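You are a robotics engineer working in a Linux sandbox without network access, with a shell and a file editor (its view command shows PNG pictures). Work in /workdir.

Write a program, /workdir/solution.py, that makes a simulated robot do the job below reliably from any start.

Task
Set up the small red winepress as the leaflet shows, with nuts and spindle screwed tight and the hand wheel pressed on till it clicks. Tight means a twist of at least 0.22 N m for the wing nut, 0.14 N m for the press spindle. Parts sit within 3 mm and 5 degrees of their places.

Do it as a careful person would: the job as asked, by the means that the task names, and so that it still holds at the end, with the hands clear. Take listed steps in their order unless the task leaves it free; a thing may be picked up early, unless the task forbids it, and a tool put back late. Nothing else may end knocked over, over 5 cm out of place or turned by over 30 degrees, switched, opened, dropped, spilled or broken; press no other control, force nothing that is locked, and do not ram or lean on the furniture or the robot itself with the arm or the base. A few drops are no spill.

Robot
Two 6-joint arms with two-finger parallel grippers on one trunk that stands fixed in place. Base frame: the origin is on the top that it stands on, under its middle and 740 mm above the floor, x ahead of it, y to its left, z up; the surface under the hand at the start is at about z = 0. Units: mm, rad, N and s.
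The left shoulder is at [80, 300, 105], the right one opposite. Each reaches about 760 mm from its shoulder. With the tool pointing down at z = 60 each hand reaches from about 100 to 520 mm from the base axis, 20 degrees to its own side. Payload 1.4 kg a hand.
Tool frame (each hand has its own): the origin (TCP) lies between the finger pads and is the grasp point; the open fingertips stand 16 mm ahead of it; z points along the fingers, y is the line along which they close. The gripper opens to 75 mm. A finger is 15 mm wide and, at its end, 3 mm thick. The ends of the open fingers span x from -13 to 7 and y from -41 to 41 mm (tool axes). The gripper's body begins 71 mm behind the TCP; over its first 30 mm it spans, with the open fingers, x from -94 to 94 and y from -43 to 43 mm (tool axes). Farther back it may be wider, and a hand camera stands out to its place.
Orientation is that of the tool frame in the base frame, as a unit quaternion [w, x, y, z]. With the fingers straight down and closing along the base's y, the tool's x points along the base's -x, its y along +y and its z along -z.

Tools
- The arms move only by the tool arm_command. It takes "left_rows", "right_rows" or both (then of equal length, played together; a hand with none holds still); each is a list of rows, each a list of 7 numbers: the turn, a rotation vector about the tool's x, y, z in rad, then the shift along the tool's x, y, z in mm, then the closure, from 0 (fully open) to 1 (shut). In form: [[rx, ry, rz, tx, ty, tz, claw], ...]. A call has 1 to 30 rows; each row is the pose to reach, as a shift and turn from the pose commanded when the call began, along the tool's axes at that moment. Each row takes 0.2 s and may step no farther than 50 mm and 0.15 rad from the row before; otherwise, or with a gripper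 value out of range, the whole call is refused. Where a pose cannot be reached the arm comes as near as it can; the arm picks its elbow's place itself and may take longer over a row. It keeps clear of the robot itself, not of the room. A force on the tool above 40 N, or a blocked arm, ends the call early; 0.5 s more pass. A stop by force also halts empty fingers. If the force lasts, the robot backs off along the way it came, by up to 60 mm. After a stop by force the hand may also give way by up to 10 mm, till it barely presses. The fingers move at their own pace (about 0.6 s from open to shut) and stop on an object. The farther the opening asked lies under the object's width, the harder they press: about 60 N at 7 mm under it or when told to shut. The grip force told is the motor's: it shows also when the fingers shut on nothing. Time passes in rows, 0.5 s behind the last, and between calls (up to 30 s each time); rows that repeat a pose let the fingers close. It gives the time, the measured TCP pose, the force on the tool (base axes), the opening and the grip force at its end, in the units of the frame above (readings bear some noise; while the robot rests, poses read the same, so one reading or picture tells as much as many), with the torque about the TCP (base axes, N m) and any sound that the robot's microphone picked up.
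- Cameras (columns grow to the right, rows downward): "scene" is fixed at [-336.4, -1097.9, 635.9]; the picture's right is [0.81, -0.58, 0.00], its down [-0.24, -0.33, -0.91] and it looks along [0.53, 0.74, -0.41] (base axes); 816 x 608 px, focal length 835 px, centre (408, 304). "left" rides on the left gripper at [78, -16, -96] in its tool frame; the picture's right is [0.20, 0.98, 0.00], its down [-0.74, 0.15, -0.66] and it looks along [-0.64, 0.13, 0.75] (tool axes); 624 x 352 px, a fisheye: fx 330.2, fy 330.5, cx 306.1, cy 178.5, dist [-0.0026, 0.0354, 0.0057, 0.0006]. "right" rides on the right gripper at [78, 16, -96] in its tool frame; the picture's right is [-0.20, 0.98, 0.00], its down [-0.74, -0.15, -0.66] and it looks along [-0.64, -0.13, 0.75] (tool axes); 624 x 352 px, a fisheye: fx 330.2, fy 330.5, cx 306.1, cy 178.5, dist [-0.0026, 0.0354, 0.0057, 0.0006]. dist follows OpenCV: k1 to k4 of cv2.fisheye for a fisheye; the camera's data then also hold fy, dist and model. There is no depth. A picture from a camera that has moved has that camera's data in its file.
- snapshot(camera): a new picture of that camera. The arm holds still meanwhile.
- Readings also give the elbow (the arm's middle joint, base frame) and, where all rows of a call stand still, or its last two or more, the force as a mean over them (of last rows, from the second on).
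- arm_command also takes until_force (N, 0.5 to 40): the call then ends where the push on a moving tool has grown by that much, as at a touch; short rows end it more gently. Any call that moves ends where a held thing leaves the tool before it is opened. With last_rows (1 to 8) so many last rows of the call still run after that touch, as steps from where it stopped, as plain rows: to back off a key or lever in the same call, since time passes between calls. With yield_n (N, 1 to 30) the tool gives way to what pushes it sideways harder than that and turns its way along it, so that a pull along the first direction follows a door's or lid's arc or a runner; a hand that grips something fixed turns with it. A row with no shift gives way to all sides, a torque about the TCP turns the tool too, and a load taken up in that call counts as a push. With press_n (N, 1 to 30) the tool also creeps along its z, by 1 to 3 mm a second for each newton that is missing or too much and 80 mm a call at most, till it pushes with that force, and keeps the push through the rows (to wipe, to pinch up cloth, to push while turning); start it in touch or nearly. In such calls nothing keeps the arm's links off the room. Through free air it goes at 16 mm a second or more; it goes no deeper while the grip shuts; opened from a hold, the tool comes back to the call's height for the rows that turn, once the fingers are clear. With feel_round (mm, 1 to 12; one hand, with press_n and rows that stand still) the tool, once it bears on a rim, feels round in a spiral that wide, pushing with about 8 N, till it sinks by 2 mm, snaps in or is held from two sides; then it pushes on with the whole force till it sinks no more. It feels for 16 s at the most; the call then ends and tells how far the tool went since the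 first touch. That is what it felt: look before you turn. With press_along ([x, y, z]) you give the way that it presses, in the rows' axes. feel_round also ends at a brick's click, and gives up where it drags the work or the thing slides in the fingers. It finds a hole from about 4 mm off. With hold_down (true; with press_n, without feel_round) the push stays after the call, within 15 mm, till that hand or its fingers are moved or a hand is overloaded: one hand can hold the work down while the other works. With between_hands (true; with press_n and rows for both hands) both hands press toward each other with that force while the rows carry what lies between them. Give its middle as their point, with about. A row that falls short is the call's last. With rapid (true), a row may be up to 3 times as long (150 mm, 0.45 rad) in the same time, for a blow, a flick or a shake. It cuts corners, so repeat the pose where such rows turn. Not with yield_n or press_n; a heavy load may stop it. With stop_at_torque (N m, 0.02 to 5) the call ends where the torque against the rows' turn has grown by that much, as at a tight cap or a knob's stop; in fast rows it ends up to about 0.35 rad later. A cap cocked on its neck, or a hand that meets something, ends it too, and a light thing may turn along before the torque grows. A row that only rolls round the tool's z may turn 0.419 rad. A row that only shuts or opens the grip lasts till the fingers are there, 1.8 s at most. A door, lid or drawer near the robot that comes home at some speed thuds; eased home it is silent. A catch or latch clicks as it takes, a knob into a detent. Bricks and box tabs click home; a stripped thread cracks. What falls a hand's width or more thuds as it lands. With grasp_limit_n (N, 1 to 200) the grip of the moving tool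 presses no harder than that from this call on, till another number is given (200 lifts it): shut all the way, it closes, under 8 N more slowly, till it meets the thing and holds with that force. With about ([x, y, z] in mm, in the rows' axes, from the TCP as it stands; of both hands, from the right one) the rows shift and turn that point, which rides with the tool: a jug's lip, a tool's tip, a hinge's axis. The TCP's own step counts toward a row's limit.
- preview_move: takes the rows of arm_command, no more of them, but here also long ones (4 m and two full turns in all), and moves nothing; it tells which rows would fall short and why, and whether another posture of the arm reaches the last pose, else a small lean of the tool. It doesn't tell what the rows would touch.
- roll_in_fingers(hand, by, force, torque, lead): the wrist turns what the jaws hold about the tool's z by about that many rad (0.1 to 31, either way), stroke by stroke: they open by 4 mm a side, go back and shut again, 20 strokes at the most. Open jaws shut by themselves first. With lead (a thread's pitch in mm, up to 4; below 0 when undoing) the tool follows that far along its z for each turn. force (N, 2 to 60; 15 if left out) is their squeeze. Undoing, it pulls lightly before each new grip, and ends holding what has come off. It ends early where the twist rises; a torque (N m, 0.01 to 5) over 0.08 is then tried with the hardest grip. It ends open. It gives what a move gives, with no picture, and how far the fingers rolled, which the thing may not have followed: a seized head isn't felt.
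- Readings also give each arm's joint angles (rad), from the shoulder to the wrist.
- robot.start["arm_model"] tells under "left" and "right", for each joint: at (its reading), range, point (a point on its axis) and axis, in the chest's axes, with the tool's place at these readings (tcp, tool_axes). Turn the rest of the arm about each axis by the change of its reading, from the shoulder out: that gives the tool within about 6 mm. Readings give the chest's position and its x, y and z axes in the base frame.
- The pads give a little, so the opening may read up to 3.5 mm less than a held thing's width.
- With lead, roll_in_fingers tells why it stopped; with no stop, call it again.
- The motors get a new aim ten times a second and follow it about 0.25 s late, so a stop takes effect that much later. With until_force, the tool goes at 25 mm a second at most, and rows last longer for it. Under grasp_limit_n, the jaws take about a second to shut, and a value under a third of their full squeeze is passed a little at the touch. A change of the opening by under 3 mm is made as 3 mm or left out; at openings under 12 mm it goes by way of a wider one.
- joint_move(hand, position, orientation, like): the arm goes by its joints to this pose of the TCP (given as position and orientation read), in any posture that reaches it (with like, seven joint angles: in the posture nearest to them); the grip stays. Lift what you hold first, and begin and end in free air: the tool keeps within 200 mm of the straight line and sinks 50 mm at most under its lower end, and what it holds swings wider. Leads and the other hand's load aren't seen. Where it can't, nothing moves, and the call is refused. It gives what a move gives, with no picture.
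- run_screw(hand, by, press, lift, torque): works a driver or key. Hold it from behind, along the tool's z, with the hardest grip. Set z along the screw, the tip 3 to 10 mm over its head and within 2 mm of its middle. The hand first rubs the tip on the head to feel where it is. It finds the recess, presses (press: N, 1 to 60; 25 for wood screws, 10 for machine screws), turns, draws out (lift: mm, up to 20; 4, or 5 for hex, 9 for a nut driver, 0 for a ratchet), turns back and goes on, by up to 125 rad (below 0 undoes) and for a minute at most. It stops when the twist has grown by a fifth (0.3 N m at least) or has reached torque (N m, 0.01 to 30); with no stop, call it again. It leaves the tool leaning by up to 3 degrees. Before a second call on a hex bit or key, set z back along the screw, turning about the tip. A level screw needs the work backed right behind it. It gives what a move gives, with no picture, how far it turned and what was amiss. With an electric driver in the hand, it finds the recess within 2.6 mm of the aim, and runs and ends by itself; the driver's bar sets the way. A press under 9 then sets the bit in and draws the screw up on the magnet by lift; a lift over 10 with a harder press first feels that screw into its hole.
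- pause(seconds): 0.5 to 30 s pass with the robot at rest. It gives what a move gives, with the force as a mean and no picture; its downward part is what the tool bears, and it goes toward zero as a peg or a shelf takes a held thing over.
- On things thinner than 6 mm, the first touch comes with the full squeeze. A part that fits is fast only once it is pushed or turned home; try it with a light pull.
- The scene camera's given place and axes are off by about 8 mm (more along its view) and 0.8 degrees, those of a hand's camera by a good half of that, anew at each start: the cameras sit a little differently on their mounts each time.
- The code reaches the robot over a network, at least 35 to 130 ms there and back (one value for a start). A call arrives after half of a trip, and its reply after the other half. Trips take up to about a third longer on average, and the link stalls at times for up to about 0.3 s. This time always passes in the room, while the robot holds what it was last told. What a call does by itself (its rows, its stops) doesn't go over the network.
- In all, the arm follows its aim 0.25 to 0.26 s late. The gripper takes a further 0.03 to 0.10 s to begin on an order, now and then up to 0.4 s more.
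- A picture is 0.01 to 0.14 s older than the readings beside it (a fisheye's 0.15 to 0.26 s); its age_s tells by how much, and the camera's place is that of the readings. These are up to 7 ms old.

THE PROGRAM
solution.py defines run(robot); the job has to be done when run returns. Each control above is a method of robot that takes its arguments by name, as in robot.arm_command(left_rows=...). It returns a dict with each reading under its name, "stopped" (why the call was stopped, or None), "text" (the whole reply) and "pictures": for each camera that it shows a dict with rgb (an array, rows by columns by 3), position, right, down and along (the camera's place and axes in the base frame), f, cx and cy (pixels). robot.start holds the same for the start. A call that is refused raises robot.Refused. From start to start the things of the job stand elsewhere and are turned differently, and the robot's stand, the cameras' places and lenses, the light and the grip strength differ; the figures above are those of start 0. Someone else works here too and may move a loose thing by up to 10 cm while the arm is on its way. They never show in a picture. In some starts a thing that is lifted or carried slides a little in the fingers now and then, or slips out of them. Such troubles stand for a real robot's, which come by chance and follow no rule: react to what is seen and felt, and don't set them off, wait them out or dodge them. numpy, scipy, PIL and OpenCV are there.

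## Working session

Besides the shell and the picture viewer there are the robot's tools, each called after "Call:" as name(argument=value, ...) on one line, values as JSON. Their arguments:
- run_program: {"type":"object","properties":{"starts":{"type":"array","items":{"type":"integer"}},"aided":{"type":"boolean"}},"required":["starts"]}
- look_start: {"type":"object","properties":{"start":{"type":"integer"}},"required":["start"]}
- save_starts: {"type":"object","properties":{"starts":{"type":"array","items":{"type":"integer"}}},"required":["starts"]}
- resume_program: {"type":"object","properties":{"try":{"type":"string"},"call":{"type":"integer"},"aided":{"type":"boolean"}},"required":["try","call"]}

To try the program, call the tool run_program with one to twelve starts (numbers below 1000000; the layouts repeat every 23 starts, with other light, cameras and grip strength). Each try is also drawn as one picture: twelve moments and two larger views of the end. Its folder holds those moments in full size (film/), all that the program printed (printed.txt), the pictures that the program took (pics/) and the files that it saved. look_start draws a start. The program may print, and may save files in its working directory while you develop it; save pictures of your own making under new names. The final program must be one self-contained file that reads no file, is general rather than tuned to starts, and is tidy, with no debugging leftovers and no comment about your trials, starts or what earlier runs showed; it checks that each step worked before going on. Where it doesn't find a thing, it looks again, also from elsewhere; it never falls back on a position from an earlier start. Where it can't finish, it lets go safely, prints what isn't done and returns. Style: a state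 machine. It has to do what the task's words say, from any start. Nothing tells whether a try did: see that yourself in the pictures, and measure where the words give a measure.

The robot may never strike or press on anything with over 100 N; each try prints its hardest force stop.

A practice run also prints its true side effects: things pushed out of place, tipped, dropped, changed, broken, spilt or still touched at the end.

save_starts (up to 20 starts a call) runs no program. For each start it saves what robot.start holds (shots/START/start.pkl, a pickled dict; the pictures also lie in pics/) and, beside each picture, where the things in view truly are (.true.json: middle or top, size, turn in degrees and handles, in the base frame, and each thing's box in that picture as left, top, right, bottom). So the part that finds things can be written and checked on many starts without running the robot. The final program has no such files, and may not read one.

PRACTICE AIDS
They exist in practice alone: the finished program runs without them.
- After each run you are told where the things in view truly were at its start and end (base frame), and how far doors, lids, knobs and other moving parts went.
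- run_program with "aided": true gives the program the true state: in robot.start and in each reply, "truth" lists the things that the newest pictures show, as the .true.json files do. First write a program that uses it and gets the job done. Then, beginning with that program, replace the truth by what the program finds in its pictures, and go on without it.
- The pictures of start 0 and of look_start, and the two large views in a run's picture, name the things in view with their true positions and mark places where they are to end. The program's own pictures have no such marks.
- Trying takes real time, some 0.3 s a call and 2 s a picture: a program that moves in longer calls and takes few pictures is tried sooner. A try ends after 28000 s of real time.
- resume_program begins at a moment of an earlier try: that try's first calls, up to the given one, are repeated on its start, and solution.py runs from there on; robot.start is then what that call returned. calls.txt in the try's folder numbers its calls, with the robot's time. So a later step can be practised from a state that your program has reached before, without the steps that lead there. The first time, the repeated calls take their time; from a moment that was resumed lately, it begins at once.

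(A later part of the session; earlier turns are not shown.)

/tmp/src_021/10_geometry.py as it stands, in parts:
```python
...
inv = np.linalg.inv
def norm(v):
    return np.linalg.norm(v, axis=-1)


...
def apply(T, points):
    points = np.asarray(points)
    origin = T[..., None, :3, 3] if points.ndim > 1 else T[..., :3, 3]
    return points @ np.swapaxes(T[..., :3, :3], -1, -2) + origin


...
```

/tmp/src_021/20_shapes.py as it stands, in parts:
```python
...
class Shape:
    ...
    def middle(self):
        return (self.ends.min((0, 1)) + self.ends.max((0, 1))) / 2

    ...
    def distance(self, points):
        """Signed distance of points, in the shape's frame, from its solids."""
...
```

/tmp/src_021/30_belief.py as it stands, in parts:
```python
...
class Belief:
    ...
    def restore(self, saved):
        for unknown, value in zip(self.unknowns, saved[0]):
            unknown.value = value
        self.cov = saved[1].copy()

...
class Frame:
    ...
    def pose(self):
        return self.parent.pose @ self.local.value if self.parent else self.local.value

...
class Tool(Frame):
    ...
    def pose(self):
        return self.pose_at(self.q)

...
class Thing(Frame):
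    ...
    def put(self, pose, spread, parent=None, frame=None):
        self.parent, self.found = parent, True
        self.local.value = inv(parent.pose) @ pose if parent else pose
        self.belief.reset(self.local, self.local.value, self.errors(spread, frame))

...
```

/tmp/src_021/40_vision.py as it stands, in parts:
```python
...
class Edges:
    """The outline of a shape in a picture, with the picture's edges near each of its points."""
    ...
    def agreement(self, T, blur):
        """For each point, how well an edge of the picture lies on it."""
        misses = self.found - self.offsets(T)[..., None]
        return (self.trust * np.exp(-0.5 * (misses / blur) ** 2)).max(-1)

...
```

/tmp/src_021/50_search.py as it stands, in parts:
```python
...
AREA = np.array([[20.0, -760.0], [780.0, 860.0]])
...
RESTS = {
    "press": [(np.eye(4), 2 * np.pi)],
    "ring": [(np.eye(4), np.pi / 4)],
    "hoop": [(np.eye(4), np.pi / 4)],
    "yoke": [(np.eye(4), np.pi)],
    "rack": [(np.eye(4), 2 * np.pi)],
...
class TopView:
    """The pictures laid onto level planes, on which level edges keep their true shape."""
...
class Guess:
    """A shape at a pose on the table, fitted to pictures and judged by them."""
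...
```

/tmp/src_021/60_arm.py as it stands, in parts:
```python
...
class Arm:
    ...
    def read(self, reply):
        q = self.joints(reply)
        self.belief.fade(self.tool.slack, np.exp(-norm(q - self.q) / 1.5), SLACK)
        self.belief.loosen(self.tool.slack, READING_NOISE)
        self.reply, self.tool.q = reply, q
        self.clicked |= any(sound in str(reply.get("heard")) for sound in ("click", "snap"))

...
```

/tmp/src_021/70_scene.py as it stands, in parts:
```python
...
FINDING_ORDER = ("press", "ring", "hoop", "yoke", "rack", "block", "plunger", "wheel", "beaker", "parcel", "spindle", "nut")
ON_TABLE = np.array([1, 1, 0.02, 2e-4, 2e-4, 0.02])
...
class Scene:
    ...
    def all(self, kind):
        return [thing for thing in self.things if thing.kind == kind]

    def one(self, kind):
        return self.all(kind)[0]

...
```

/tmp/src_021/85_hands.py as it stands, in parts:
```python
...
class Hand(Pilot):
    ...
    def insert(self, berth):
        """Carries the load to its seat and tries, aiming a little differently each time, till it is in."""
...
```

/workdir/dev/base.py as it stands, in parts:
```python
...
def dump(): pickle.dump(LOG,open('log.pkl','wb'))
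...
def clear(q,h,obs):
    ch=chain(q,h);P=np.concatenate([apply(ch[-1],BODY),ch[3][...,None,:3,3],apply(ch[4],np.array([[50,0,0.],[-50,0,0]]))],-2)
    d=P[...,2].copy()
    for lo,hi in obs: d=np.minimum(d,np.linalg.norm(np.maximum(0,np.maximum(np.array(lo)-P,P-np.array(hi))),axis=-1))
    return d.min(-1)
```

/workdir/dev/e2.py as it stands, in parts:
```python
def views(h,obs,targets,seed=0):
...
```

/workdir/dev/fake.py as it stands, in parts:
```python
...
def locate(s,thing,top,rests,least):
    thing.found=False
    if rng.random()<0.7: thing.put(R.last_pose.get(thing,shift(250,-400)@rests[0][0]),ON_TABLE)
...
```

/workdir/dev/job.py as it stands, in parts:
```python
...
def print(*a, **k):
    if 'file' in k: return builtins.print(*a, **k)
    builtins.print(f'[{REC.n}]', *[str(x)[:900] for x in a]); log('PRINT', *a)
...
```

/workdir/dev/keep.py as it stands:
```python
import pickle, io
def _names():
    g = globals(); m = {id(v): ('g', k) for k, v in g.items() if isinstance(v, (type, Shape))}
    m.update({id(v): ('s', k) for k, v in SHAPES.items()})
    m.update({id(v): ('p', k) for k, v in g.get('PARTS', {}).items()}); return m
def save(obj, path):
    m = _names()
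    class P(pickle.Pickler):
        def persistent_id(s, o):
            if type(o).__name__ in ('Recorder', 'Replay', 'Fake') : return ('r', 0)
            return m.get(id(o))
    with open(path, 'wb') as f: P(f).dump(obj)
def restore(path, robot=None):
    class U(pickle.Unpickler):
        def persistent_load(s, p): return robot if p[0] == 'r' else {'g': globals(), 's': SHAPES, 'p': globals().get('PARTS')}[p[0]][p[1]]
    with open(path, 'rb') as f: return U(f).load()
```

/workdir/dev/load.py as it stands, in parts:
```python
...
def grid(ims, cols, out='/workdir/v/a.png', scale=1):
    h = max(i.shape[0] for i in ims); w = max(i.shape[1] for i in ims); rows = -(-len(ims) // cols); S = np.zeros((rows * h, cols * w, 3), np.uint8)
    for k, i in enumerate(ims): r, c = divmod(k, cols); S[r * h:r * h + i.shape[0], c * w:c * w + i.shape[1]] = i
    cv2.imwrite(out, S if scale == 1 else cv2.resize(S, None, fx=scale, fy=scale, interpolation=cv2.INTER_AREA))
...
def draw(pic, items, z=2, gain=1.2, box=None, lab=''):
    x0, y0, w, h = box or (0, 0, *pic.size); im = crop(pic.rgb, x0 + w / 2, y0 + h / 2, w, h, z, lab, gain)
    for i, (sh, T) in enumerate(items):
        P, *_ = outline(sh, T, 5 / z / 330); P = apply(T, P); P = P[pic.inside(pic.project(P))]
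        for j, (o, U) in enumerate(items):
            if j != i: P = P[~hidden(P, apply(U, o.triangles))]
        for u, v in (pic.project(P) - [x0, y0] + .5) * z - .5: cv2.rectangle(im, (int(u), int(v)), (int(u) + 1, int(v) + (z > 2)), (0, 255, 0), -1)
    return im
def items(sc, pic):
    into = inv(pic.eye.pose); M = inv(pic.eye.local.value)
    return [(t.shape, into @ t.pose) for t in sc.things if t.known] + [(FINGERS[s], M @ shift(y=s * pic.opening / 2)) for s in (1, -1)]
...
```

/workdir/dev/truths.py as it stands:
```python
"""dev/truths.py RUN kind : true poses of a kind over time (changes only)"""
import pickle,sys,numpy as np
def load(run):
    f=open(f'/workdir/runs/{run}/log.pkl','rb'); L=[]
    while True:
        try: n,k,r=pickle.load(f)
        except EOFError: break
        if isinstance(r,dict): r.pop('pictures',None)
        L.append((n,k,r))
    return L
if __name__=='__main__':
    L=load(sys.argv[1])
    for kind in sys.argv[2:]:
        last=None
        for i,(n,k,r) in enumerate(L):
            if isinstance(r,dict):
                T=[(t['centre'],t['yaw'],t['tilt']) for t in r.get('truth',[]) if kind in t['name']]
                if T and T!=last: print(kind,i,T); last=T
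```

```bash
cd /workdir; export OMP_NUM_THREADS=1 OPENBLAS_NUM_THREADS=1; for s in 6 11 14; do tail -2 runs/021_start$s/dev.txt | cut -c1-200; done; cat > dev/t21.py <<'E'
# rack candidates in dumped surveys
exec(open('/workdir/dev/load.py').read())
G=[];_g=Guess.__init__
def g(s,*a,**k): _g(s,*a,**k);G.append(s)
Guess.__init__=g
for run in sys.argv[1:]:
    sc,pics,truth=restore(f'/workdir/v/sv/{run}.pkl');top=TopView(pics,AREA)
    for kind in FINDING_ORDER[:5]:
        G.clear();sc.locate(sc.one(kind),top,RESTS[kind][:1],0.15)
    st=np.array([t['centre'][:2] for k,t in truth.items() if k[0]=='stave']);c=st.mean(0) if len(st) else 0
    print(run,len(st),'found off',(sc.one('rack').pose[:2,3]-c).round(),' '.join(f'{(s.middle[:2]-c).round()} {s.merit:.2f}/{s.support:.2f}' for s in G),flush=True)
E
(timeout 560 python3 dev/t21.py 021_start16 021_start5 021_start2 021_start4 021_start8 021_start10 021_start12 021_start15 021_start17 019_start6 &  timeout 560 python3 dev/t21.py 019_start11 018_start0 018_start1 018_start13 019_start14 018_start21 018_start3 018_start7 018_start9 018_start5; wait)
```

```text
[46]  plan beaker right cost 1.2 w 53 pitch 20 spot False seat (-90.0 -90.0 7.0 | 0.0 0.0 0.0)
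[46] FETCH beaker t 95 real 261 cpu 35
[45]    reply {'head pan, tilt': [-0.323, 0.925]}
[46]    reply {'head pan, tilt': [-0.323, 0.925]}
[0] SURVEY None t 0 real 0 cpu 0
021_start16 8 found off [-23.  44.] [-5.  3.] 0.50/0.50 [-23.  44.] 0.51/0.51 [ 13. -36.] 0.35/0.35 [-23.  44.] 0.51/0.52
019_start11 8 found off [-3. -3.] [-3. -3.] 0.60/0.60 [-2. 41.] 0.40/0.41 [ -4. -46.] 0.38/0.40 [-3. -3.] 0.60/0.60
018_start0 8 found off [-7.  4.] [-7.  4.] 0.49/0.49 [  2. -37.] 0.34/0.35 [-17.  46.] 0.32/0.34 [-7.  4.] 0.49/0.49
021_start5 8 found off [-25.  35.] [ 2. -0.] 0.44/0.46 [ 29. -33.] 0.33/0.34 [-25.  35.] 0.49/0.50 [-25.  35.] 0.52/0.53
018_start1 8 found off [-7. -1.] [-7. -1.] 0.60/0.60 [-22. -41.] 0.41/0.45 [ 8. 40.] 0.39/0.43 [-7. -1.] 0.59/0.60
021_start2 8 found off [ 2. -1.] [ 2. -1.] 0.47/0.47 [  0. -44.] 0.31/0.34 [ 4. 42.] 0.39/0.41 [ 2. -1.] 0.47/0.48
018_start13 8 found off [-7.  4.] [-7.  4.] 0.43/0.43 [ -9. -39.] 0.31/0.33 [-5. 47.] 0.30/0.32 [-7.  4.] 0.43/0.43
021_start4 8 found off [ 3. -2.] [ 3. -2.] 0.52/0.52 [  5. -45.] 0.30/0.32 [ 1. 42.] 0.29/0.34 [ 3. -2.] 0.49/0.52
019_start14 8 found off [-4.  4.] [-4.  4.] 0.55/0.56 [-19. -36.] 0.37/0.40 [11. 44.] 0.41/0.42 [-4.  4.] 0.55/0.55
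021_start8 8 found off [0. 3.] [0. 3.] 0.49/0.50 [-2. 46.] 0.28/0.32 [  3. -40.] 0.36/0.37 [0. 3.] 0.50/0.50
018_start21 8 found off [-12.   3.] [-12.   3.] 0.48/0.48 [-13. -41.] 0.31/0.33 [-10.  46.] 0.35/0.37 [-12.   3.] 0.47/0.48
021_start10 8 found off [-3.  1.] [-3.  1.] 0.29/0.30 [-23. -38.] 0.20/0.22 [ 32. -18.] 0.05/0.10 [-3.  1.] 0.29/0.30
021_start12 8 found off [-13.  10.] [-13.  10.] 0.47/0.48 [-21.  54.] 0.41/0.41 [ -6. -32.] 0.33/0.34 [-13.  10.] 0.48/0.48
018_start3 8 found off [  7. -36.] [-11.  -0.] 0.30/0.32 [  7. -36.] 0.31/0.31 [-24. -43.] 0.12/0.12 [  7. -36.] 0.30/0.30
021_start15 8 found off [ 9. -2.] [ 9. -2.] 0.52/0.53 [ 9. 41.] 0.36/0.38 [  9. -45.] 0.34/0.37 [ 9. -2.] 0.52/0.52
018_start7 8 found off [4. 5.] [4. 5.] 0.49/0.49 [ 3. 18.] 0.25/0.26 [  9. -37.] 0.32/0.33 [4. 5.] 0.48/0.49
018_start9 8 found off [-12.   9.] [-12.   9.] 0.51/0.51 [  7. -30.] 0.32/0.35 [ 26. -69.] 0.15/0.19 [-12.   9.] 0.51/0.52
021_start17 8 found off [-2. -4.] [-2. -4.] 0.44/0.45 [ 22. -38.] 0.33/0.33 [ 47. -74.] 0.22/0.23 [-2. -4.] 0.44/0.45
018_start5 8 found off [2. 1.] [2. 1.] 0.39/0.43 [ 29. -33.] 0.28/0.29 [30. 23.] 0.10/0.11 [2. 1.] 0.39/0.43
019_start6 8 found off [1. 2.] [1. 2.] 0.42/0.44 [ 2. 47.] 0.39/0.39 [ 3. 59.] 0.25/0.27 [1. 2.] 0.43/0.44
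```

```bash
cd /workdir; export OMP_NUM_THREADS=1 OPENBLAS_NUM_THREADS=1; cat src/40_vision.py
```

```text
# ---------------------------------------------------------------------------
# Pictures: projection, edges and features
# ---------------------------------------------------------------------------

NUDGE = np.array([0.05] * 3 + [2e-4] * 3)
NUDGES = motion(np.diag(NUDGE))
EDGE_BIAS = 0.5
OPPONENT_COLOURS = np.float32([[0.33, 0.8, 0.3], [0.33, -0.8, 0.3], [0.33, 0, -0.6]])


def hidden(points, triangles, slack=1.0):
    """Which points lie behind a triangle, as seen from the origin."""
    if not len(triangles) or not len(points):
        return np.zeros(len(points), bool)
    sides = np.cross(triangles, np.roll(triangles, -1, 1))
    volume = (sides[:, 0] * triangles[:, 2]).sum(1)
    sides, volume = np.float32(sides[volume < 0]), np.float32(volume[volume < 0])
    rays = np.float32(points * (1 - slack / norm(points))[:, None])
    a, b, c = (rays @ sides[:, k].T for k in range(3))
    return ((np.maximum(np.maximum(a, b), c) <= 0) & (a + b + c < volume)).any(1)


def sample(image, uv, how=cv2.INTER_LINEAR):
    return cv2.remap(image, np.float32(uv), None, how, borderMode=cv2.BORDER_REPLICATE)


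def colour_gradients(rgb):
    """The gradients of three opponent colours, and how large noise makes them."""
    colours = cv2.GaussianBlur(np.float32(rgb), (0, 0), 0.6) @ OPPONENT_COLOURS
    gx, gy = cv2.Sobel(colours, -1, 1, 0) / 8, cv2.Sobel(colours, -1, 0, 1) / 8
    return gx, gy, 0.7 + 0.012 * cv2.blur(colours[..., 0], (9, 9))


def edge_maps(gx, gy, noise):
    """For eight directions of the normal: how surely an edge runs through each pixel."""
    xx, xy, yy = (np.einsum("ijk,ijk->ij", a, b) / noise ** 2 for a, b in ((gx, gx), (gx, gy), (gy, gy)))
    maps = []
    for angle in np.arange(8) * np.pi / 8:
        c, s = float(np.cos(angle)), float(np.sin(angle))
        across = np.abs(c * c * xx + 2 * c * s * xy + s * s * yy)
        edge = np.maximum(0, np.sqrt(across) - 2 * np.sqrt(np.abs(xx + yy - across))) ** 2
        maps.append(edge / (edge + 6))
    return maps


def tints(rgb):
    """Redness, yellowness and brightness, on a log scale."""
    return np.log(np.float32(rgb) + 20) @ np.float32([[1, 0, 0], [-1, 1, 1], [0, -1, 0]])


def normal_index(tangent):
    return np.rint(heading(tangent) * 8 / np.pi + 4).astype(int) % 8


class Picture:
    """A picture of a hand's fisheye camera. `eye` is its frame, `wood` the table's tint in that camera."""

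    def __init__(self, data, eye, opening, wood):
        self.rgb, self.eye, self.opening, self.wood = data["rgb"], eye, opening, wood
        self.focal = np.array([data["f"], data["fy"]])
        self.centre = np.array([data["cx"], data["cy"]])
        self.lens = np.r_[np.asarray(data["dist"], float)[::-1], 1]
        self.size = np.array(self.rgb.shape[1::-1])
        self.gx, self.gy, self.noise = colour_gradients(self.rgb)
        self.place_gripper()

    def place_gripper(self):
        self.gripper = apply(inv(self.eye.local.value), gripper_triangles(self.opening))

    def project(self, points):
        r = np.hypot(points[..., 0], points[..., 1]) + 1e-9
        angle = np.arctan2(r, points[..., 2])
        scale = angle * np.polyval(self.lens, angle ** 2) / r
        return points[..., :2] * scale[..., None] * self.focal + self.centre

    def rays(self, uv):
        xy = (uv - self.centre) / self.focal
        angle = r = norm(xy)[..., None] + 1e-9
        for _ in range(8):
            angle = r / np.polyval(self.lens, angle ** 2)
        return np.concatenate([xy / r * np.sin(angle), np.cos(angle)], -1)

    def inside(self, uv, border=3):
        return ((uv > border) & (uv < self.size - 1 - border)).all(-1)

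    def shows(self, points, screens):
        """Which points, given in the camera's frame, are in the picture and behind none of the screens."""
        shown = self.inside(self.project(points))
        for triangles in screens:
            shown[shown] = ~hidden(points[shown], triangles)
        return shown

    def tints_at(self, points):
        return tints(sample(self.rgb, self.project(points)[None])[0]) if len(points) else np.zeros((0, 3))

    def against_wood(self, tint):
        """A tint less the wood's, free of the camera's colour cast and saturation."""
        return (tint - self.wood) / [self.wood[1] + self.wood[0], self.wood[1] + self.wood[0], 1]

    def open_pixels(self):
        """An image that is 0 where the gripper is in the way and 1 elsewhere."""
        mask = np.ones(self.rgb.shape[:2], np.float32)
        corners = self.gripper[(self.gripper[..., 2] > 1).all(1)]
        along = np.linspace(0, 1, 6)[:, None]
        rims = corners[:, :, None] * (1 - along) + np.roll(corners, -1, 1)[:, :, None] * along
        for rim in self.project(rims).reshape(len(corners), -1, 2):
            cv2.fillPoly(mask, [np.int32(np.rint(rim))], 0)
        return cv2.erode(mask, np.ones((7, 7)), borderValue=0)

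    def features(self):
        """Rays and descriptors of SIFT features off the gripper."""
        grey = cv2.createCLAHE(2.0, (6, 4)).apply(cv2.cvtColor(self.rgb, cv2.COLOR_RGB2GRAY))
        sift = cv2.SIFT_create(1500, contrastThreshold=0.015)
        points, descriptors = sift.detectAndCompute(grey, np.uint8(self.open_pixels()))
        if len(points) < 2:
            return np.zeros((0, 3)), np.zeros((0, 128))
        uv = np.array([point.pt for point in points]) - 0.25
        return self.rays(uv), np.sqrt(descriptors / descriptors.sum(1, keepdims=True))


def outline(shape, T, step):
    """Points, `step` radians apart, on the edges that show from the origin, with their tangents and edge numbers."""
    facing = (shape.normals * (inv(T)[:3, 3] - shape.ends[:, :1])).sum(2) > 0
    ends = shape.ends[(facing[:, 0] != facing[:, 1]) | (shape.sharp & facing[:, 0])]
    seen = apply(T, ends)
    lengths = norm(unit(seen[:, 0]) - unit(seen[:, 1])) / step
    total = np.r_[0, np.cumsum(lengths)]
    at = np.arange(0.5, total[-1])
    edge = np.searchsorted(total, at) - 1
    tangents = ends[edge, 1] - ends[edge, 0]
    points = ends[edge, 0] + ((at - total[edge]) / lengths[edge])[:, None] * tangents
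    shown = ~hidden(apply(T, points), apply(T, shape.triangles))
    return points[shown], unit(tangents[shown]), edge[shown]


class Edges:
    """The outline of a shape in a picture, with the picture's edges near each of its points."""

    def __init__(self, picture, shape, T, screens, reach):
        self.picture = picture
        points, tangents, lines = outline(shape, T, 4 / picture.focal[0])
        seen = apply(T, points)
        shown = picture.shows(seen, screens)
        self.points, self.tangents, self.lines = points[shown], tangents[shown], lines[shown]
        self.count = len(self.points)
        self.share = self.count / max(len(points), 1)
        if self.count:
            self.uv = picture.project(seen[shown])
            along = unit(picture.project(apply(T, self.points + 0.1 * self.tangents)) - self.uv)
            self.across = along[:, ::-1] * [1, -1]
            self.collect(along, reach)

    def collect(self, along, reach):
        """Keeps the four strongest edges on the normal of each point."""
        picture, steps = self.picture, span(reach, 0.5)
        lines = self.uv[:, None] + steps[:, None] * self.across[:, None]
        gx, gy = (sum(sample(g, lines + k * along[:, None], cv2.INTER_CUBIC) for k in (-1, 0, 1)) / 3
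                  for g in (picture.gx, picture.gy))
        slope, skew = (norm(gx * d[:, :1, None] + gy * d[:, 1:, None]) for d in (self.across, along))
        strength = np.maximum(0, slope - 1.5 * skew) / sample(picture.noise, lines)
        a, b, c = slope[:, :-2], slope[:, 1:-1], slope[:, 2:]
        strength = strength[:, 1:-1] * ((b >= a) & (b > c))
        places = steps[1:-1] + 0.25 * (a - c) / np.minimum(a - 2 * b + c, -1e-6)
        best = np.argsort(-strength, 1)[:, :4]
        strength = np.take_along_axis(strength, best, 1)
        self.found = np.take_along_axis(places, best, 1).clip(-reach, reach)
        self.trust = strength ** 2 / (strength ** 2 + 4) * np.sqrt(strength / (strength[:, :1] + 1e-6))

    def offsets(self, T):
        return ((self.picture.project(apply(T, self.points)) - self.uv) * self.across).sum(-1)

    def agreement(self, T, blur):
        """For each point, how well an edge of the picture lies on it."""
        misses = self.found - self.offsets(T)[..., None]
        return (self.trust * np.exp(-0.5 * (misses / blur) ** 2)).max(-1)

    def pull(self, T, blur):
        """Information and gradient for a small motion of the shape in its own axes."""
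        offsets = self.offsets(T)
        misses = self.found - offsets[:, None]
        shares = self.trust * np.exp(-0.5 * (misses / blur) ** 2)
        total = shares.sum(1)
        miss = (shares * misses).sum(1) / (total + 1e-9)
        J = (self.offsets(T @ NUDGES) - offsets) / NUDGE[:, None]
        weights = total / (total + 0.15) / blur ** 2
        weighted = J * weights
        shared = np.array([np.bincount(self.lines, row) for row in weighted])
        weighted -= (shared / (np.bincount(self.lines, weights) + EDGE_BIAS ** -2))[:, self.lines] * weights
        damping = np.eye(6) + weighted @ J.T @ self.common_error(T)
        return np.linalg.solve(damping, weighted @ J.T), np.linalg.solve(damping, weighted @ miss)

    def common_error(self, T):
        """The covariance of errors that all points share, which their number doesn't lessen."""
        middle = self.points.mean(0)
        sight = middle - inv(T)[:3, 3]
        sideways = 0.2 * norm(sight) / self.picture.focal[0]
        turning = sideways / (norm(self.points - middle).mean() + 1)
        cov = np.diag([sideways ** 2] * 3 + [turning ** 2] * 3)
        cov[:3, :3] += np.outer(sight, sight) * turning ** 2
        carry = adjoint(shift(*middle))
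        return carry @ cov @ carry.T


class Overlap:
    """Features that two pictures share."""

    def __init__(self, first, second, features):
        self.eyes = first.eye, second.eye
        (rays_a, a), (rays_b, b) = features[first], features[second]
        self.rays = np.zeros((2, 0, 3))
        if len(a) and len(b):
            likeness = a @ b.T
            match, top = likeness.argmax(1), np.partition(likeness, -2, 1)[:, -2:]
            mutual = likeness.argmax(0)[match] == np.arange(len(a))
            good = mutual & (1 - top[:, 1] < 0.6 * (1 - top[:, 0])) & (top[:, 1] > 0.85)
            self.rays = np.stack([rays_a[good], rays_b[match[good]]])

    def geometry(self, A, B):
        """Per feature: the pixels by which its rays miss each other, where they cross and how sharply."""
        a, b = (rays @ np.swapaxes(T[..., :3, :3], -1, -2) for rays, T in zip(self.rays, (A, B)))
        start = A[..., None, :3, 3]
        baseline = B[..., None, :3, 3] - start
        ta, tb, ab = np.cross(baseline, a), np.cross(baseline, b), np.cross(a, b)
        miss = 330 * (ta * b).sum(-1) / np.sqrt((ta * ta + tb * tb).sum(-1) + 1e-9)
        depth = (tb * ab).sum(-1) / ((ab * ab).sum(-1) + 1e-12)
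        return miss, start + depth[..., None] * a, np.where(depth > 100, norm(ab), 0)

    def term(self, blur):
        A, B = (eye.pose for eye in self.eyes)
        miss, _, crossing = self.geometry(A, B)
        J = np.concatenate([(self.geometry(*moved)[0] - miss) / NUDGE[:, None]
                            for moved in ((NUDGES @ A, B), (A, NUDGES @ B))])
        weighted = J * (crossing > 0) / (1 + (miss / blur) ** 2 / 2) ** 2 / blur ** 2
        return np.concatenate([eye.jacobian() for eye in self.eyes]), weighted @ J.T, -weighted @ miss

    def points(self):
        miss, points, crossing = self.geometry(*(eye.pose for eye in self.eyes))
        return points[(np.abs(miss) < 0.8) & (crossing > 0.2)]
```

```bash
cd /workdir; export OMP_NUM_THREADS=1 OPENBLAS_NUM_THREADS=1; cat > dev/t22.py <<'E'
exec(open('/workdir/dev/load.py').read())
G=[];_g=Guess.__init__
def g(s,*a,**k): _g(s,*a,**k);G.append(s)
Guess.__init__=g
run=sys.argv[1]
sc,pics,truth=restore(f'/workdir/v/sv/{run}.pkl');top=TopView(pics,AREA)
for kind in FINDING_ORDER[:5]:
    G.clear();sc.locate(sc.one(kind),top,RESTS[kind][:1],0.15)
ims=[]
for s in G[:3]:
    row=[]
    for i,p in enumerate(pics):
        into=inv(p.eye.pose);e=Edges(p,s.shape,into@s.pose,[p.gripper],3)
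        if e.count>8: row.append(f'{i}:{e.share:.2f},{e.count},{e.agreement(into@s.pose,0.8).mean():.2f}')
    print(s.middle,f'{s.support:.2f}',*row)
s=G[0]
for i,p in enumerate(pics):
    into=inv(p.eye.pose);e=Edges(p,s.shape,into@s.pose,[p.gripper],3)
    if e.count>150: ims.append(draw(p,[(s.shape,into@s.pose)],1,1.2,None,i))
grid(ims[:6],3,scale=0.8)
E
python3 dev/t22.py 021_start5;python3 dev/t22.py 021_start16
```

```text
[266.   211.19  48.  ] 0.46 0:0.93,350,0.49 1:0.97,369,0.53 2:0.44,191,0.57 3:0.26,93,0.36 4:0.42,154,0.18 6:0.17,72,0.58 11:0.61,154,0.41 12:0.36,126,0.36 14:0.13,47,0.58
[293.14 178.82  48.  ] 0.34 0:1.00,357,0.38 1:1.00,363,0.42 2:0.65,274,0.40 3:0.38,129,0.13 4:0.49,180,0.06 5:0.05,28,0.24 6:0.06,24,0.02 11:0.80,218,0.23 12:0.51,187,0.17 13:0.11,47,0.02 14:0.30,111,0.16
[239.04 246.42  48.  ] 0.50 0:0.74,293,0.56 1:0.81,324,0.52 2:0.27,119,0.43 3:0.15,57,0.09 4:0.32,112,0.03 6:0.28,111,0.20 8:0.06,28,0.01 11:0.41,98,0.27 12:0.22,75,0.14
[248.15 241.45  48.  ] 0.50 0:0.88,350,0.51 1:0.94,375,0.51 2:0.38,177,0.57 3:0.23,102,0.58 4:0.53,224,0.46 11:0.69,170,0.52 12:0.47,158,0.56
[230.11 282.44  48.  ] 0.51 0:0.67,279,0.60 1:0.78,334,0.53 2:0.28,133,0.32 3:0.11,49,0.16 4:0.35,142,0.28 6:0.23,87,0.02 11:0.50,116,0.31 12:0.28,89,0.38
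[266.14 202.78  48.  ] 0.35 0:0.99,377,0.38 1:1.00,383,0.41 2:0.57,252,0.39 3:0.36,148,0.27 4:0.73,316,0.25 10:0.07,15,0.10 11:0.85,222,0.32 12:0.63,222,0.28 13:0.12,42,0.05 14:0.10,36,0.10
```

```bash
cd /workdir; export OMP_NUM_THREADS=1 OPENBLAS_NUM_THREADS=1; cat > dev/z14.py <<'E'
# things that jumped on the table
import sys; sys.path.insert(0,'/workdir/dev')
from truths import *
for run in sys.argv[1:]:
    try: L=load(run)
    except Exception: continue
    last={};out=[]
    for i,(n,k,r) in enumerate(L):
        if not isinstance(r,dict): continue
        by={}
        for t in r.get('truth') or []: by.setdefault(t['name'],[]).append(t)
        for nm,v in by.items():
            if 'stave' in nm or 'nut' in nm: continue
            t=v[0];c=np.array(t['centre'])
            if nm in last and abs(last[nm][1][2]-c[2])<1.5 and c[2]<45 and np.linalg.norm(last[nm][1]-c)>12:
                out.append(f"{nm.split()[-1]} {last[nm][0]}-{i} d{np.linalg.norm(last[nm][1]-c):.0f} yaw{t['yaw']-last[nm][2]:.0f}")
            last[nm]=(i,c,t['yaw'])
    print(run,len(L),out,flush=True)
E
timeout 560 python3 dev/z14.py $(ls runs | grep -E '^0(15|17|18|19|21)'); python3 - <<'E'
import sys; sys.path.insert(0,'/workdir/dev')
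from truths import *
L=load('021_start2'); print(sorted({t['name'] for n,k,r in L if isinstance(r,dict) for t in r.get('truth') or []}))
E
```

```text
015_start0 234 ['parcel 105-106 d88 yaw1']
015_start2 357 ['beaker 47-48 d95 yaw1']
015_start21 1044 ['beaker 59-60 d16 yaw1']
015_start6 152 ['beaker 56-57 d226 yaw87', 'beaker 59-60 d17 yaw0']
017_start2 115 []
017_start21 115 []
017_start6 115 []
018_start0 1223 []
018_start1 1102 ['beaker 59-60 d15 yaw0']
018_start13 1041 ['hoop 298-299 d105 yaw1']
018_start21 1138 ['beaker 59-60 d15 yaw0']
018_start3 1058 ['beaker 88-89 d16 yaw0']
018_start5 636 ['yoke 177-178 d66 yaw-1']
018_start7 1090 ['beaker 59-60 d13 yaw0']
018_start9 1254 ['beaker 59-60 d16 yaw0']
019_start10 385 ['beaker 59-60 d13 yaw0', 'yoke 362-363 d16 yaw10', 'yoke 363-364 d36 yaw16']
019_start11 261 ['beaker 60-61 d15 yaw0']
019_start12 699 ['beaker 59-60 d15 yaw1', 'yoke 346-347 d26 yaw10']
019_start14 604 []
019_start2 416 ['beaker 60-61 d14 yaw0']
019_start4 420 []
019_start6 624 ['beaker 59-60 d16 yaw-1']
019_start8 459 ['beaker 59-60 d15 yaw0']
021_start10 1367 ['beaker 60-61 d16 yaw0']
021_start11 47 []
021_start12 987 ['beaker 59-60 d15 yaw0']
021_start14 47 []
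021_start15 1220 []
021_start16 1769 ['beaker 61-62 d14 yaw0']
021_start17 971 ['beaker 59-60 d15 yaw0']
021_start2 1092 ['beaker 56-57 d297 yaw-134', 'beaker 59-60 d16 yaw0', 'parcel 100-101 d72 yaw2']
021_start4 1185 []
021_start5 821 []
021_start6 48 []
021_start8 1031 ['parcel 117-118 d71 yaw-5']
['basket hoop', 'juice beaker', 'oak plunger', 'oak stave', 'pomace parcel', 'press spindle', 'press yoke', 'stave ring', 'wing nut']
```

```bash
cd /workdir; export OMP_NUM_THREADS=1 OPENBLAS_NUM_THREADS=1; python3 - <<'E'
import sys; sys.path.insert(0,'/workdir/dev')
from truths import *
L=load('021_start4')
for i,(n,k,r) in list(enumerate(L))[-14:]:
    if isinstance(r,dict) and n=='snapshot': print(i,[(t['name'],t['centre']) for t in r.get('truth') if 'stave' not in t['name']])
E
tail -22 runs/021_start4/dev.txt | cut -c1-200; ls runs/021_start4 runs/021_start4/film
```

```text
1180 [('juice beaker', [212.0, -200.0, 27.0]), ('basket hoop', [303.0, -109.0, 141.0]), ('pomace parcel', [303.0, -109.0, 79.0]), ('oak plunger', [302.0, -111.0, 130.0]), ('press yoke', [303.0, -111.0, 173.0]), ('wing nut', [303.0, -200.0, 191.0]), ('wing nut', [303.0, -20.0, 191.0])]
1181 [('juice beaker', [212.0, -200.0, 27.0]), ('basket hoop', [303.0, -109.0, 141.0]), ('pomace parcel', [303.0, -109.0, 79.0]), ('oak plunger', [302.0, -111.0, 130.0]), ('press yoke', [303.0, -111.0, 173.0]), ('wing nut', [303.0, -200.0, 191.0]), ('wing nut', [303.0, -20.0, 191.0])]
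1183 [('juice beaker', [212.0, -200.0, 27.0]), ('basket hoop', [303.0, -109.0, 141.0]), ('pomace parcel', [303.0, -109.0, 79.0]), ('oak plunger', [302.0, -111.0, 130.0]), ('press yoke', [303.0, -111.0, 173.0]), ('wing nut', [303.0, -200.0, 191.0]), ('wing nut', [303.0, -20.0, 191.0])]
[1157]  examine wheel sup 0.90 moved (-0.0 -0.1 -0.0 | -0.1 0.0 -0.1) tool (0.3 -1.1 0.2 | 0.2 0.1 0.1)
[1159]  examine wheel sup 0.89 moved (0.0 0.1 0.0 | 0.0 0.0 -0.2) tool (0.1 0.5 -0.2 | -0.1 0.0 -0.0)
[1160]   lined (0.0 0.7 15.9 | 0.1 -0.2 0.2) want (0.0 0.0 16.5 | 0.0 0.0 0.0) F [-0.1 -0.5 -0.7]
[1161]   guided (0.3 1.1 4.7 | 0.8 -0.1 -3.8) want (0.0 0.0 7.8 | 0.0 0.0 -4.0) F [ 0.1  0.5 -0.3] open 55.8
[1162]   guided (-0.9 1.1 1.0 | 0.2 -0.0 -0.0) want (0.3 1.1 2.0 | 0.0 0.0 0.0) F [-0.3  0.8  2.9] open 55.8
[1162]   try_seat True [0. 0.]
[1164]   let go
[1164] CHECK wheel t 3039 real 4579 cpu 284
[1166]  examine wheel sup 1.00 moved (1.3 -0.8 -0.1 | -0.0 0.2 0.1) tool (-0.3 0.6 -0.6 | -0.2 -0.1 -0.1)
[1166]   sits (0.0 -0.0 1.6 | -0.0 0.0 0.0) None
[1166] CLICK wheel t 3042 real 4582 cpu 285
[1169]  examine wheel sup 0.78 moved (0.2 0.2 0.1 | 0.0 0.2 -0.0) tool (-0.2 0.2 -0.3 | 0.0 0.0 0.0)
[1176]    reply {'heard': 'snap'}
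[1180]  examine wheel sup 0.90 moved (-0.4 0.0 -1.5 | 0.3 0.3 0.0) tool (0.5 0.0 0.4 | -0.1 0.1 0.1)
[1180] ADVANCE wheel t 3074 real 4627 cpu 287
[1180] CHOOSE wheel t 3074 real 4627 cpu 287
[1180] REVIEW None t 3074 real 4627 cpu 287
[1181]  examine beaker sup 0.00 moved (-0.0 0.0 -0.0 | 0.0 0.0 -0.0) tool (-0.0 -0.0 0.1 | -0.0 -0.0 -0.0)
[1183]  examine beaker sup 0.93 moved (-0.4 -0.9 0.7 | -1.7 0.3 -15.6) tool (0.3 0.0 0.3 | -0.0 0.1 0.0)
[1183] FINISH beaker t 3082 real 4636 cpu 290
[1184] PRINT left []
[1184] PRINT calls 1184 t 3088 real 4640 cpu 290
runs/021_start4:
calls.txt
cfg.json
ck
dev.txt
film
film.png
log.pkl
ov
pics
printed.txt
solution.py

runs/021_start4/film:
00_0s.png
01_80s.png
02_133s.png
03_297s.png
04_477s.png
05_828s.png
06_1033s.png
07_1413s.png
08_1738s.png
09_2374s.png
10_2773s.png
11_3088s.png
```

```bash
cd /workdir; export OMP_NUM_THREADS=1 OPENBLAS_NUM_THREADS=1; cat > dev/t23.py <<'E'
# margins of all kinds, with several ways to judge
exec(open('/workdir/dev/load.py').read())
G=[];_g=Guess.__init__
def g(s,kind,shape,pose,pictures,screens):
    _g(s,kind,shape,pose,pictures,screens);G.append(s)
    s.views=[]
    for p in pictures:
        into=inv(p.eye.pose);e=Edges(p,shape,into@s.pose,screens[p],3)
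        if e.count>8: s.views.append((e.share,e.count,e.agreement(into@s.pose,0.8).sum(),e.agreement(into@s.pose,1.2).sum(),norm(p.eye.pose[:3,3]-s.middle),p.eye.pose[2,3]))
    s.views=np.array(s.views).reshape(-1,6)
Guess.__init__=g
for run in sys.argv[1:]:
    sc,pics,truth=restore(f'/workdir/v/sv/{run}.pkl');top=TopView(pics,AREA);out=[]
    for kind in FINDING_ORDER:
      for th in sc.all(kind):
        G.clear();sc.locate(th,top,RESTS[kind][:1],0.15)
        T=np.array([t['centre'][:2] for k,t in truth.items() if k[0]==(kind if kind!='rack' else 'stave')])
        if kind=='rack':
            T=T.mean(0)[None];th.put(min(G,key=lambda s:norm(s.middle[:2]-T[0])).pose,ON_TABLE)
        if not len(T): T=th.middle[None,:2]
        ok=[s for s in G if sc.distance(apply(s.pose,s.shape.skin),0,[th]+sc.all('stave')*(kind=='rack')).min()>-5]
        out.append((kind,[(norm(T-s.middle[:2]).min(),s.support,s.merit-s.support,s.views) for s in ok]))
    pickle.dump(out,open(f'/tmp/m_{run}.pkl','wb'));print(run,flush=True)
E
(timeout 570 python3 dev/t23.py 021_start16 021_start5 021_start2 021_start4 021_start8 021_start10 021_start12 021_start15 021_start17 019_start6 &  timeout 570 python3 dev/t23.py 019_start11 018_start0 018_start1 018_start13 019_start14 018_start21 018_start3 018_start7 018_start9 018_start5; wait) | wc -l
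cat > dev/t24.py <<'E'
import pickle,glob,numpy as np
D={f[7:-4]:pickle.load(open(f,'rb')) for f in glob.glob('/tmp/m_*.pkl')}
def allv(V,lo=0,col=2,p=0):
    V=V[V[:,0]>lo];w=V[:,1]**p/ (V[:,1]**p).mean() if len(V) else 1
    return (w*V[:,col]).sum()/((w*V[:,1]).sum()+10)
J={'now':lambda s,V:s,'all':lambda s,V:allv(V),'all.2':lambda s,V:allv(V,.2),'all1.2':lambda s,V:allv(V,0,3),'mix':lambda s,V:(s+allv(V))/2,'sq':lambda s,V:allv(V,0,2,0.5)}
for name,f in J.items():
    M={}
    for run,out in D.items():
        for kind,c in out:
            t=[f(s,V)+m for d,s,m,V in c if d<22];x=[f(s,V)+m for d,s,m,V in c if d>=22]
            M.setdefault(kind,[]).append((max(t+[-1])-max(x+[0]),max(t+[-1])))
    print(name.ljust(7),' '.join(f'{k[:4]} {np.sort(np.array(v)[:,0])[0]:.2f},{np.sort(np.array(v)[:,0])[1]:.2f}({np.array(v)[:,1].min():.2f})' for k,v in M.items()))
E
python3 dev/t24.py
```

```text
20
now     pres 0.31,0.32(0.38) ring 0.44,0.47(0.47) hoop -1.72,0.41(-1.00) yoke 0.15,0.15(0.46) rack -0.08,-0.01(0.29) bloc 0.31,0.33(0.53) plun 0.47,0.49(0.53) whee 0.35,0.35(0.52) beak 0.07,0.09(0.36) parc 0.15,0.18(0.31) spin 0.14,0.15(0.30) nut 0.14,0.16(0.25)
all     pres 0.26,0.30(0.35) ring 0.42,0.42(0.42) hoop -1.70,0.39(-1.00) yoke 0.11,0.13(0.36) rack 0.04,0.07(0.32) bloc 0.32,0.33(0.49) plun 0.44,0.45(0.49) whee 0.32,0.33(0.47) beak 0.09,0.12(0.34) parc 0.14,0.15(0.28) spin 0.14,0.16(0.27) nut 0.10,0.18(0.23)
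all.2   pres 0.26,0.30(0.36) ring 0.42,0.42(0.42) hoop -1.70,0.39(-1.00) yoke 0.11,0.13(0.36) rack 0.04,0.04(0.31) bloc 0.32,0.33(0.49) plun 0.44,0.45(0.49) whee 0.32,0.33(0.47) beak 0.09,0.12(0.34) parc 0.14,0.15(0.28) spin 0.14,0.16(0.27) nut 0.10,0.18(0.23)
all1.2  pres 0.33,0.36(0.46) ring 0.45,0.53(0.53) hoop -1.77,0.40(-1.00) yoke 0.14,0.16(0.52) rack 0.10,0.10(0.43) bloc 0.33,0.35(0.58) plun 0.47,0.48(0.57) whee 0.30,0.32(0.57) beak 0.05,0.08(0.43) parc 0.06,0.11(0.36) spin 0.17,0.18(0.34) nut 0.12,0.19(0.32)
mix     pres 0.29,0.31(0.37) ring 0.43,0.44(0.44) hoop -1.71,0.40(-1.00) yoke 0.13,0.14(0.42) rack -0.00,0.02(0.31) bloc 0.33,0.34(0.52) plun 0.47,0.47(0.51) whee 0.33,0.34(0.49) beak 0.08,0.11(0.35) parc 0.15,0.17(0.31) spin 0.16,0.17(0.29) nut 0.13,0.16(0.26)
sq      pres 0.27,0.30(0.36) ring 0.42,0.43(0.42) hoop -1.71,0.40(-1.00) yoke 0.12,0.13(0.38) rack 0.02,0.03(0.31) bloc 0.33,0.33(0.50) plun 0.46,0.47(0.51) whee 0.32,0.34(0.48) beak 0.08,0.13(0.34) parc 0.16,0.17(0.29) spin 0.15,0.17(0.28) nut 0.11,0.17(0.24)
```

```bash
cd /workdir; export OMP_NUM_THREADS=1 OPENBLAS_NUM_THREADS=1; cat >> dev/t24.py <<'E'
for run,out in D.items():
    for kind,c in out:
        if kind=='hoop' and min(x[0] for x in c)>22: print(run,[(round(d),round(s,2),round(m,2)) for d,s,m,V in c])
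        if kind in('beaker','parcel','yoke','nut'):
            t=max([allv(V)+m for d,s,m,V in c if d<22]+[-1]);x=max([(allv(V)+m,d,s,m) for d,s,m,V in c if d>=22]+[(0,)])
            if t-x[0]<0.15: print(run,kind,round(t,2),np.round(x,2))
E
python3 dev/t24.py | tail -n +7
```

```text
021_start12 [(23, np.float64(0.73), np.float64(-0.01)), (37, np.float64(0.22), np.float64(-0.11)), (23, np.float64(0.73), np.float64(-0.02))]
018_start7 beaker 0.46 [ 3.4000e-01  3.5976e+02  3.5000e-01 -1.0000e-02]
018_start7 parcel 0.35 [ 2.100e-01  2.668e+02  3.800e-01 -1.800e-01]
018_start5 yoke 0.51 [ 3.800e-01  2.719e+01  4.700e-01 -1.000e-02]
019_start11 nut 0.23 [ 0.13 28.63  0.17 -0.04]
021_start8 beaker 0.34 [ 2.0000e-01  3.3153e+02  2.9000e-01 -8.0000e-02]
018_start21 yoke 0.54 [ 4.000e-01  2.552e+01  4.500e-01 -2.000e-02]
021_start17 yoke 0.49 [ 0.35 22.47  0.41 -0.03]
021_start17 beaker 0.41 [ 3.3000e-01  3.8479e+02  3.6000e-01 -1.0000e-02]
018_start0 yoke 0.43 [ 3.100e-01  2.613e+01  4.100e-01 -1.000e-02]
021_start4 beaker 0.44 [ 3.10e-01  2.79e+02  3.50e-01 -2.00e-02]
```

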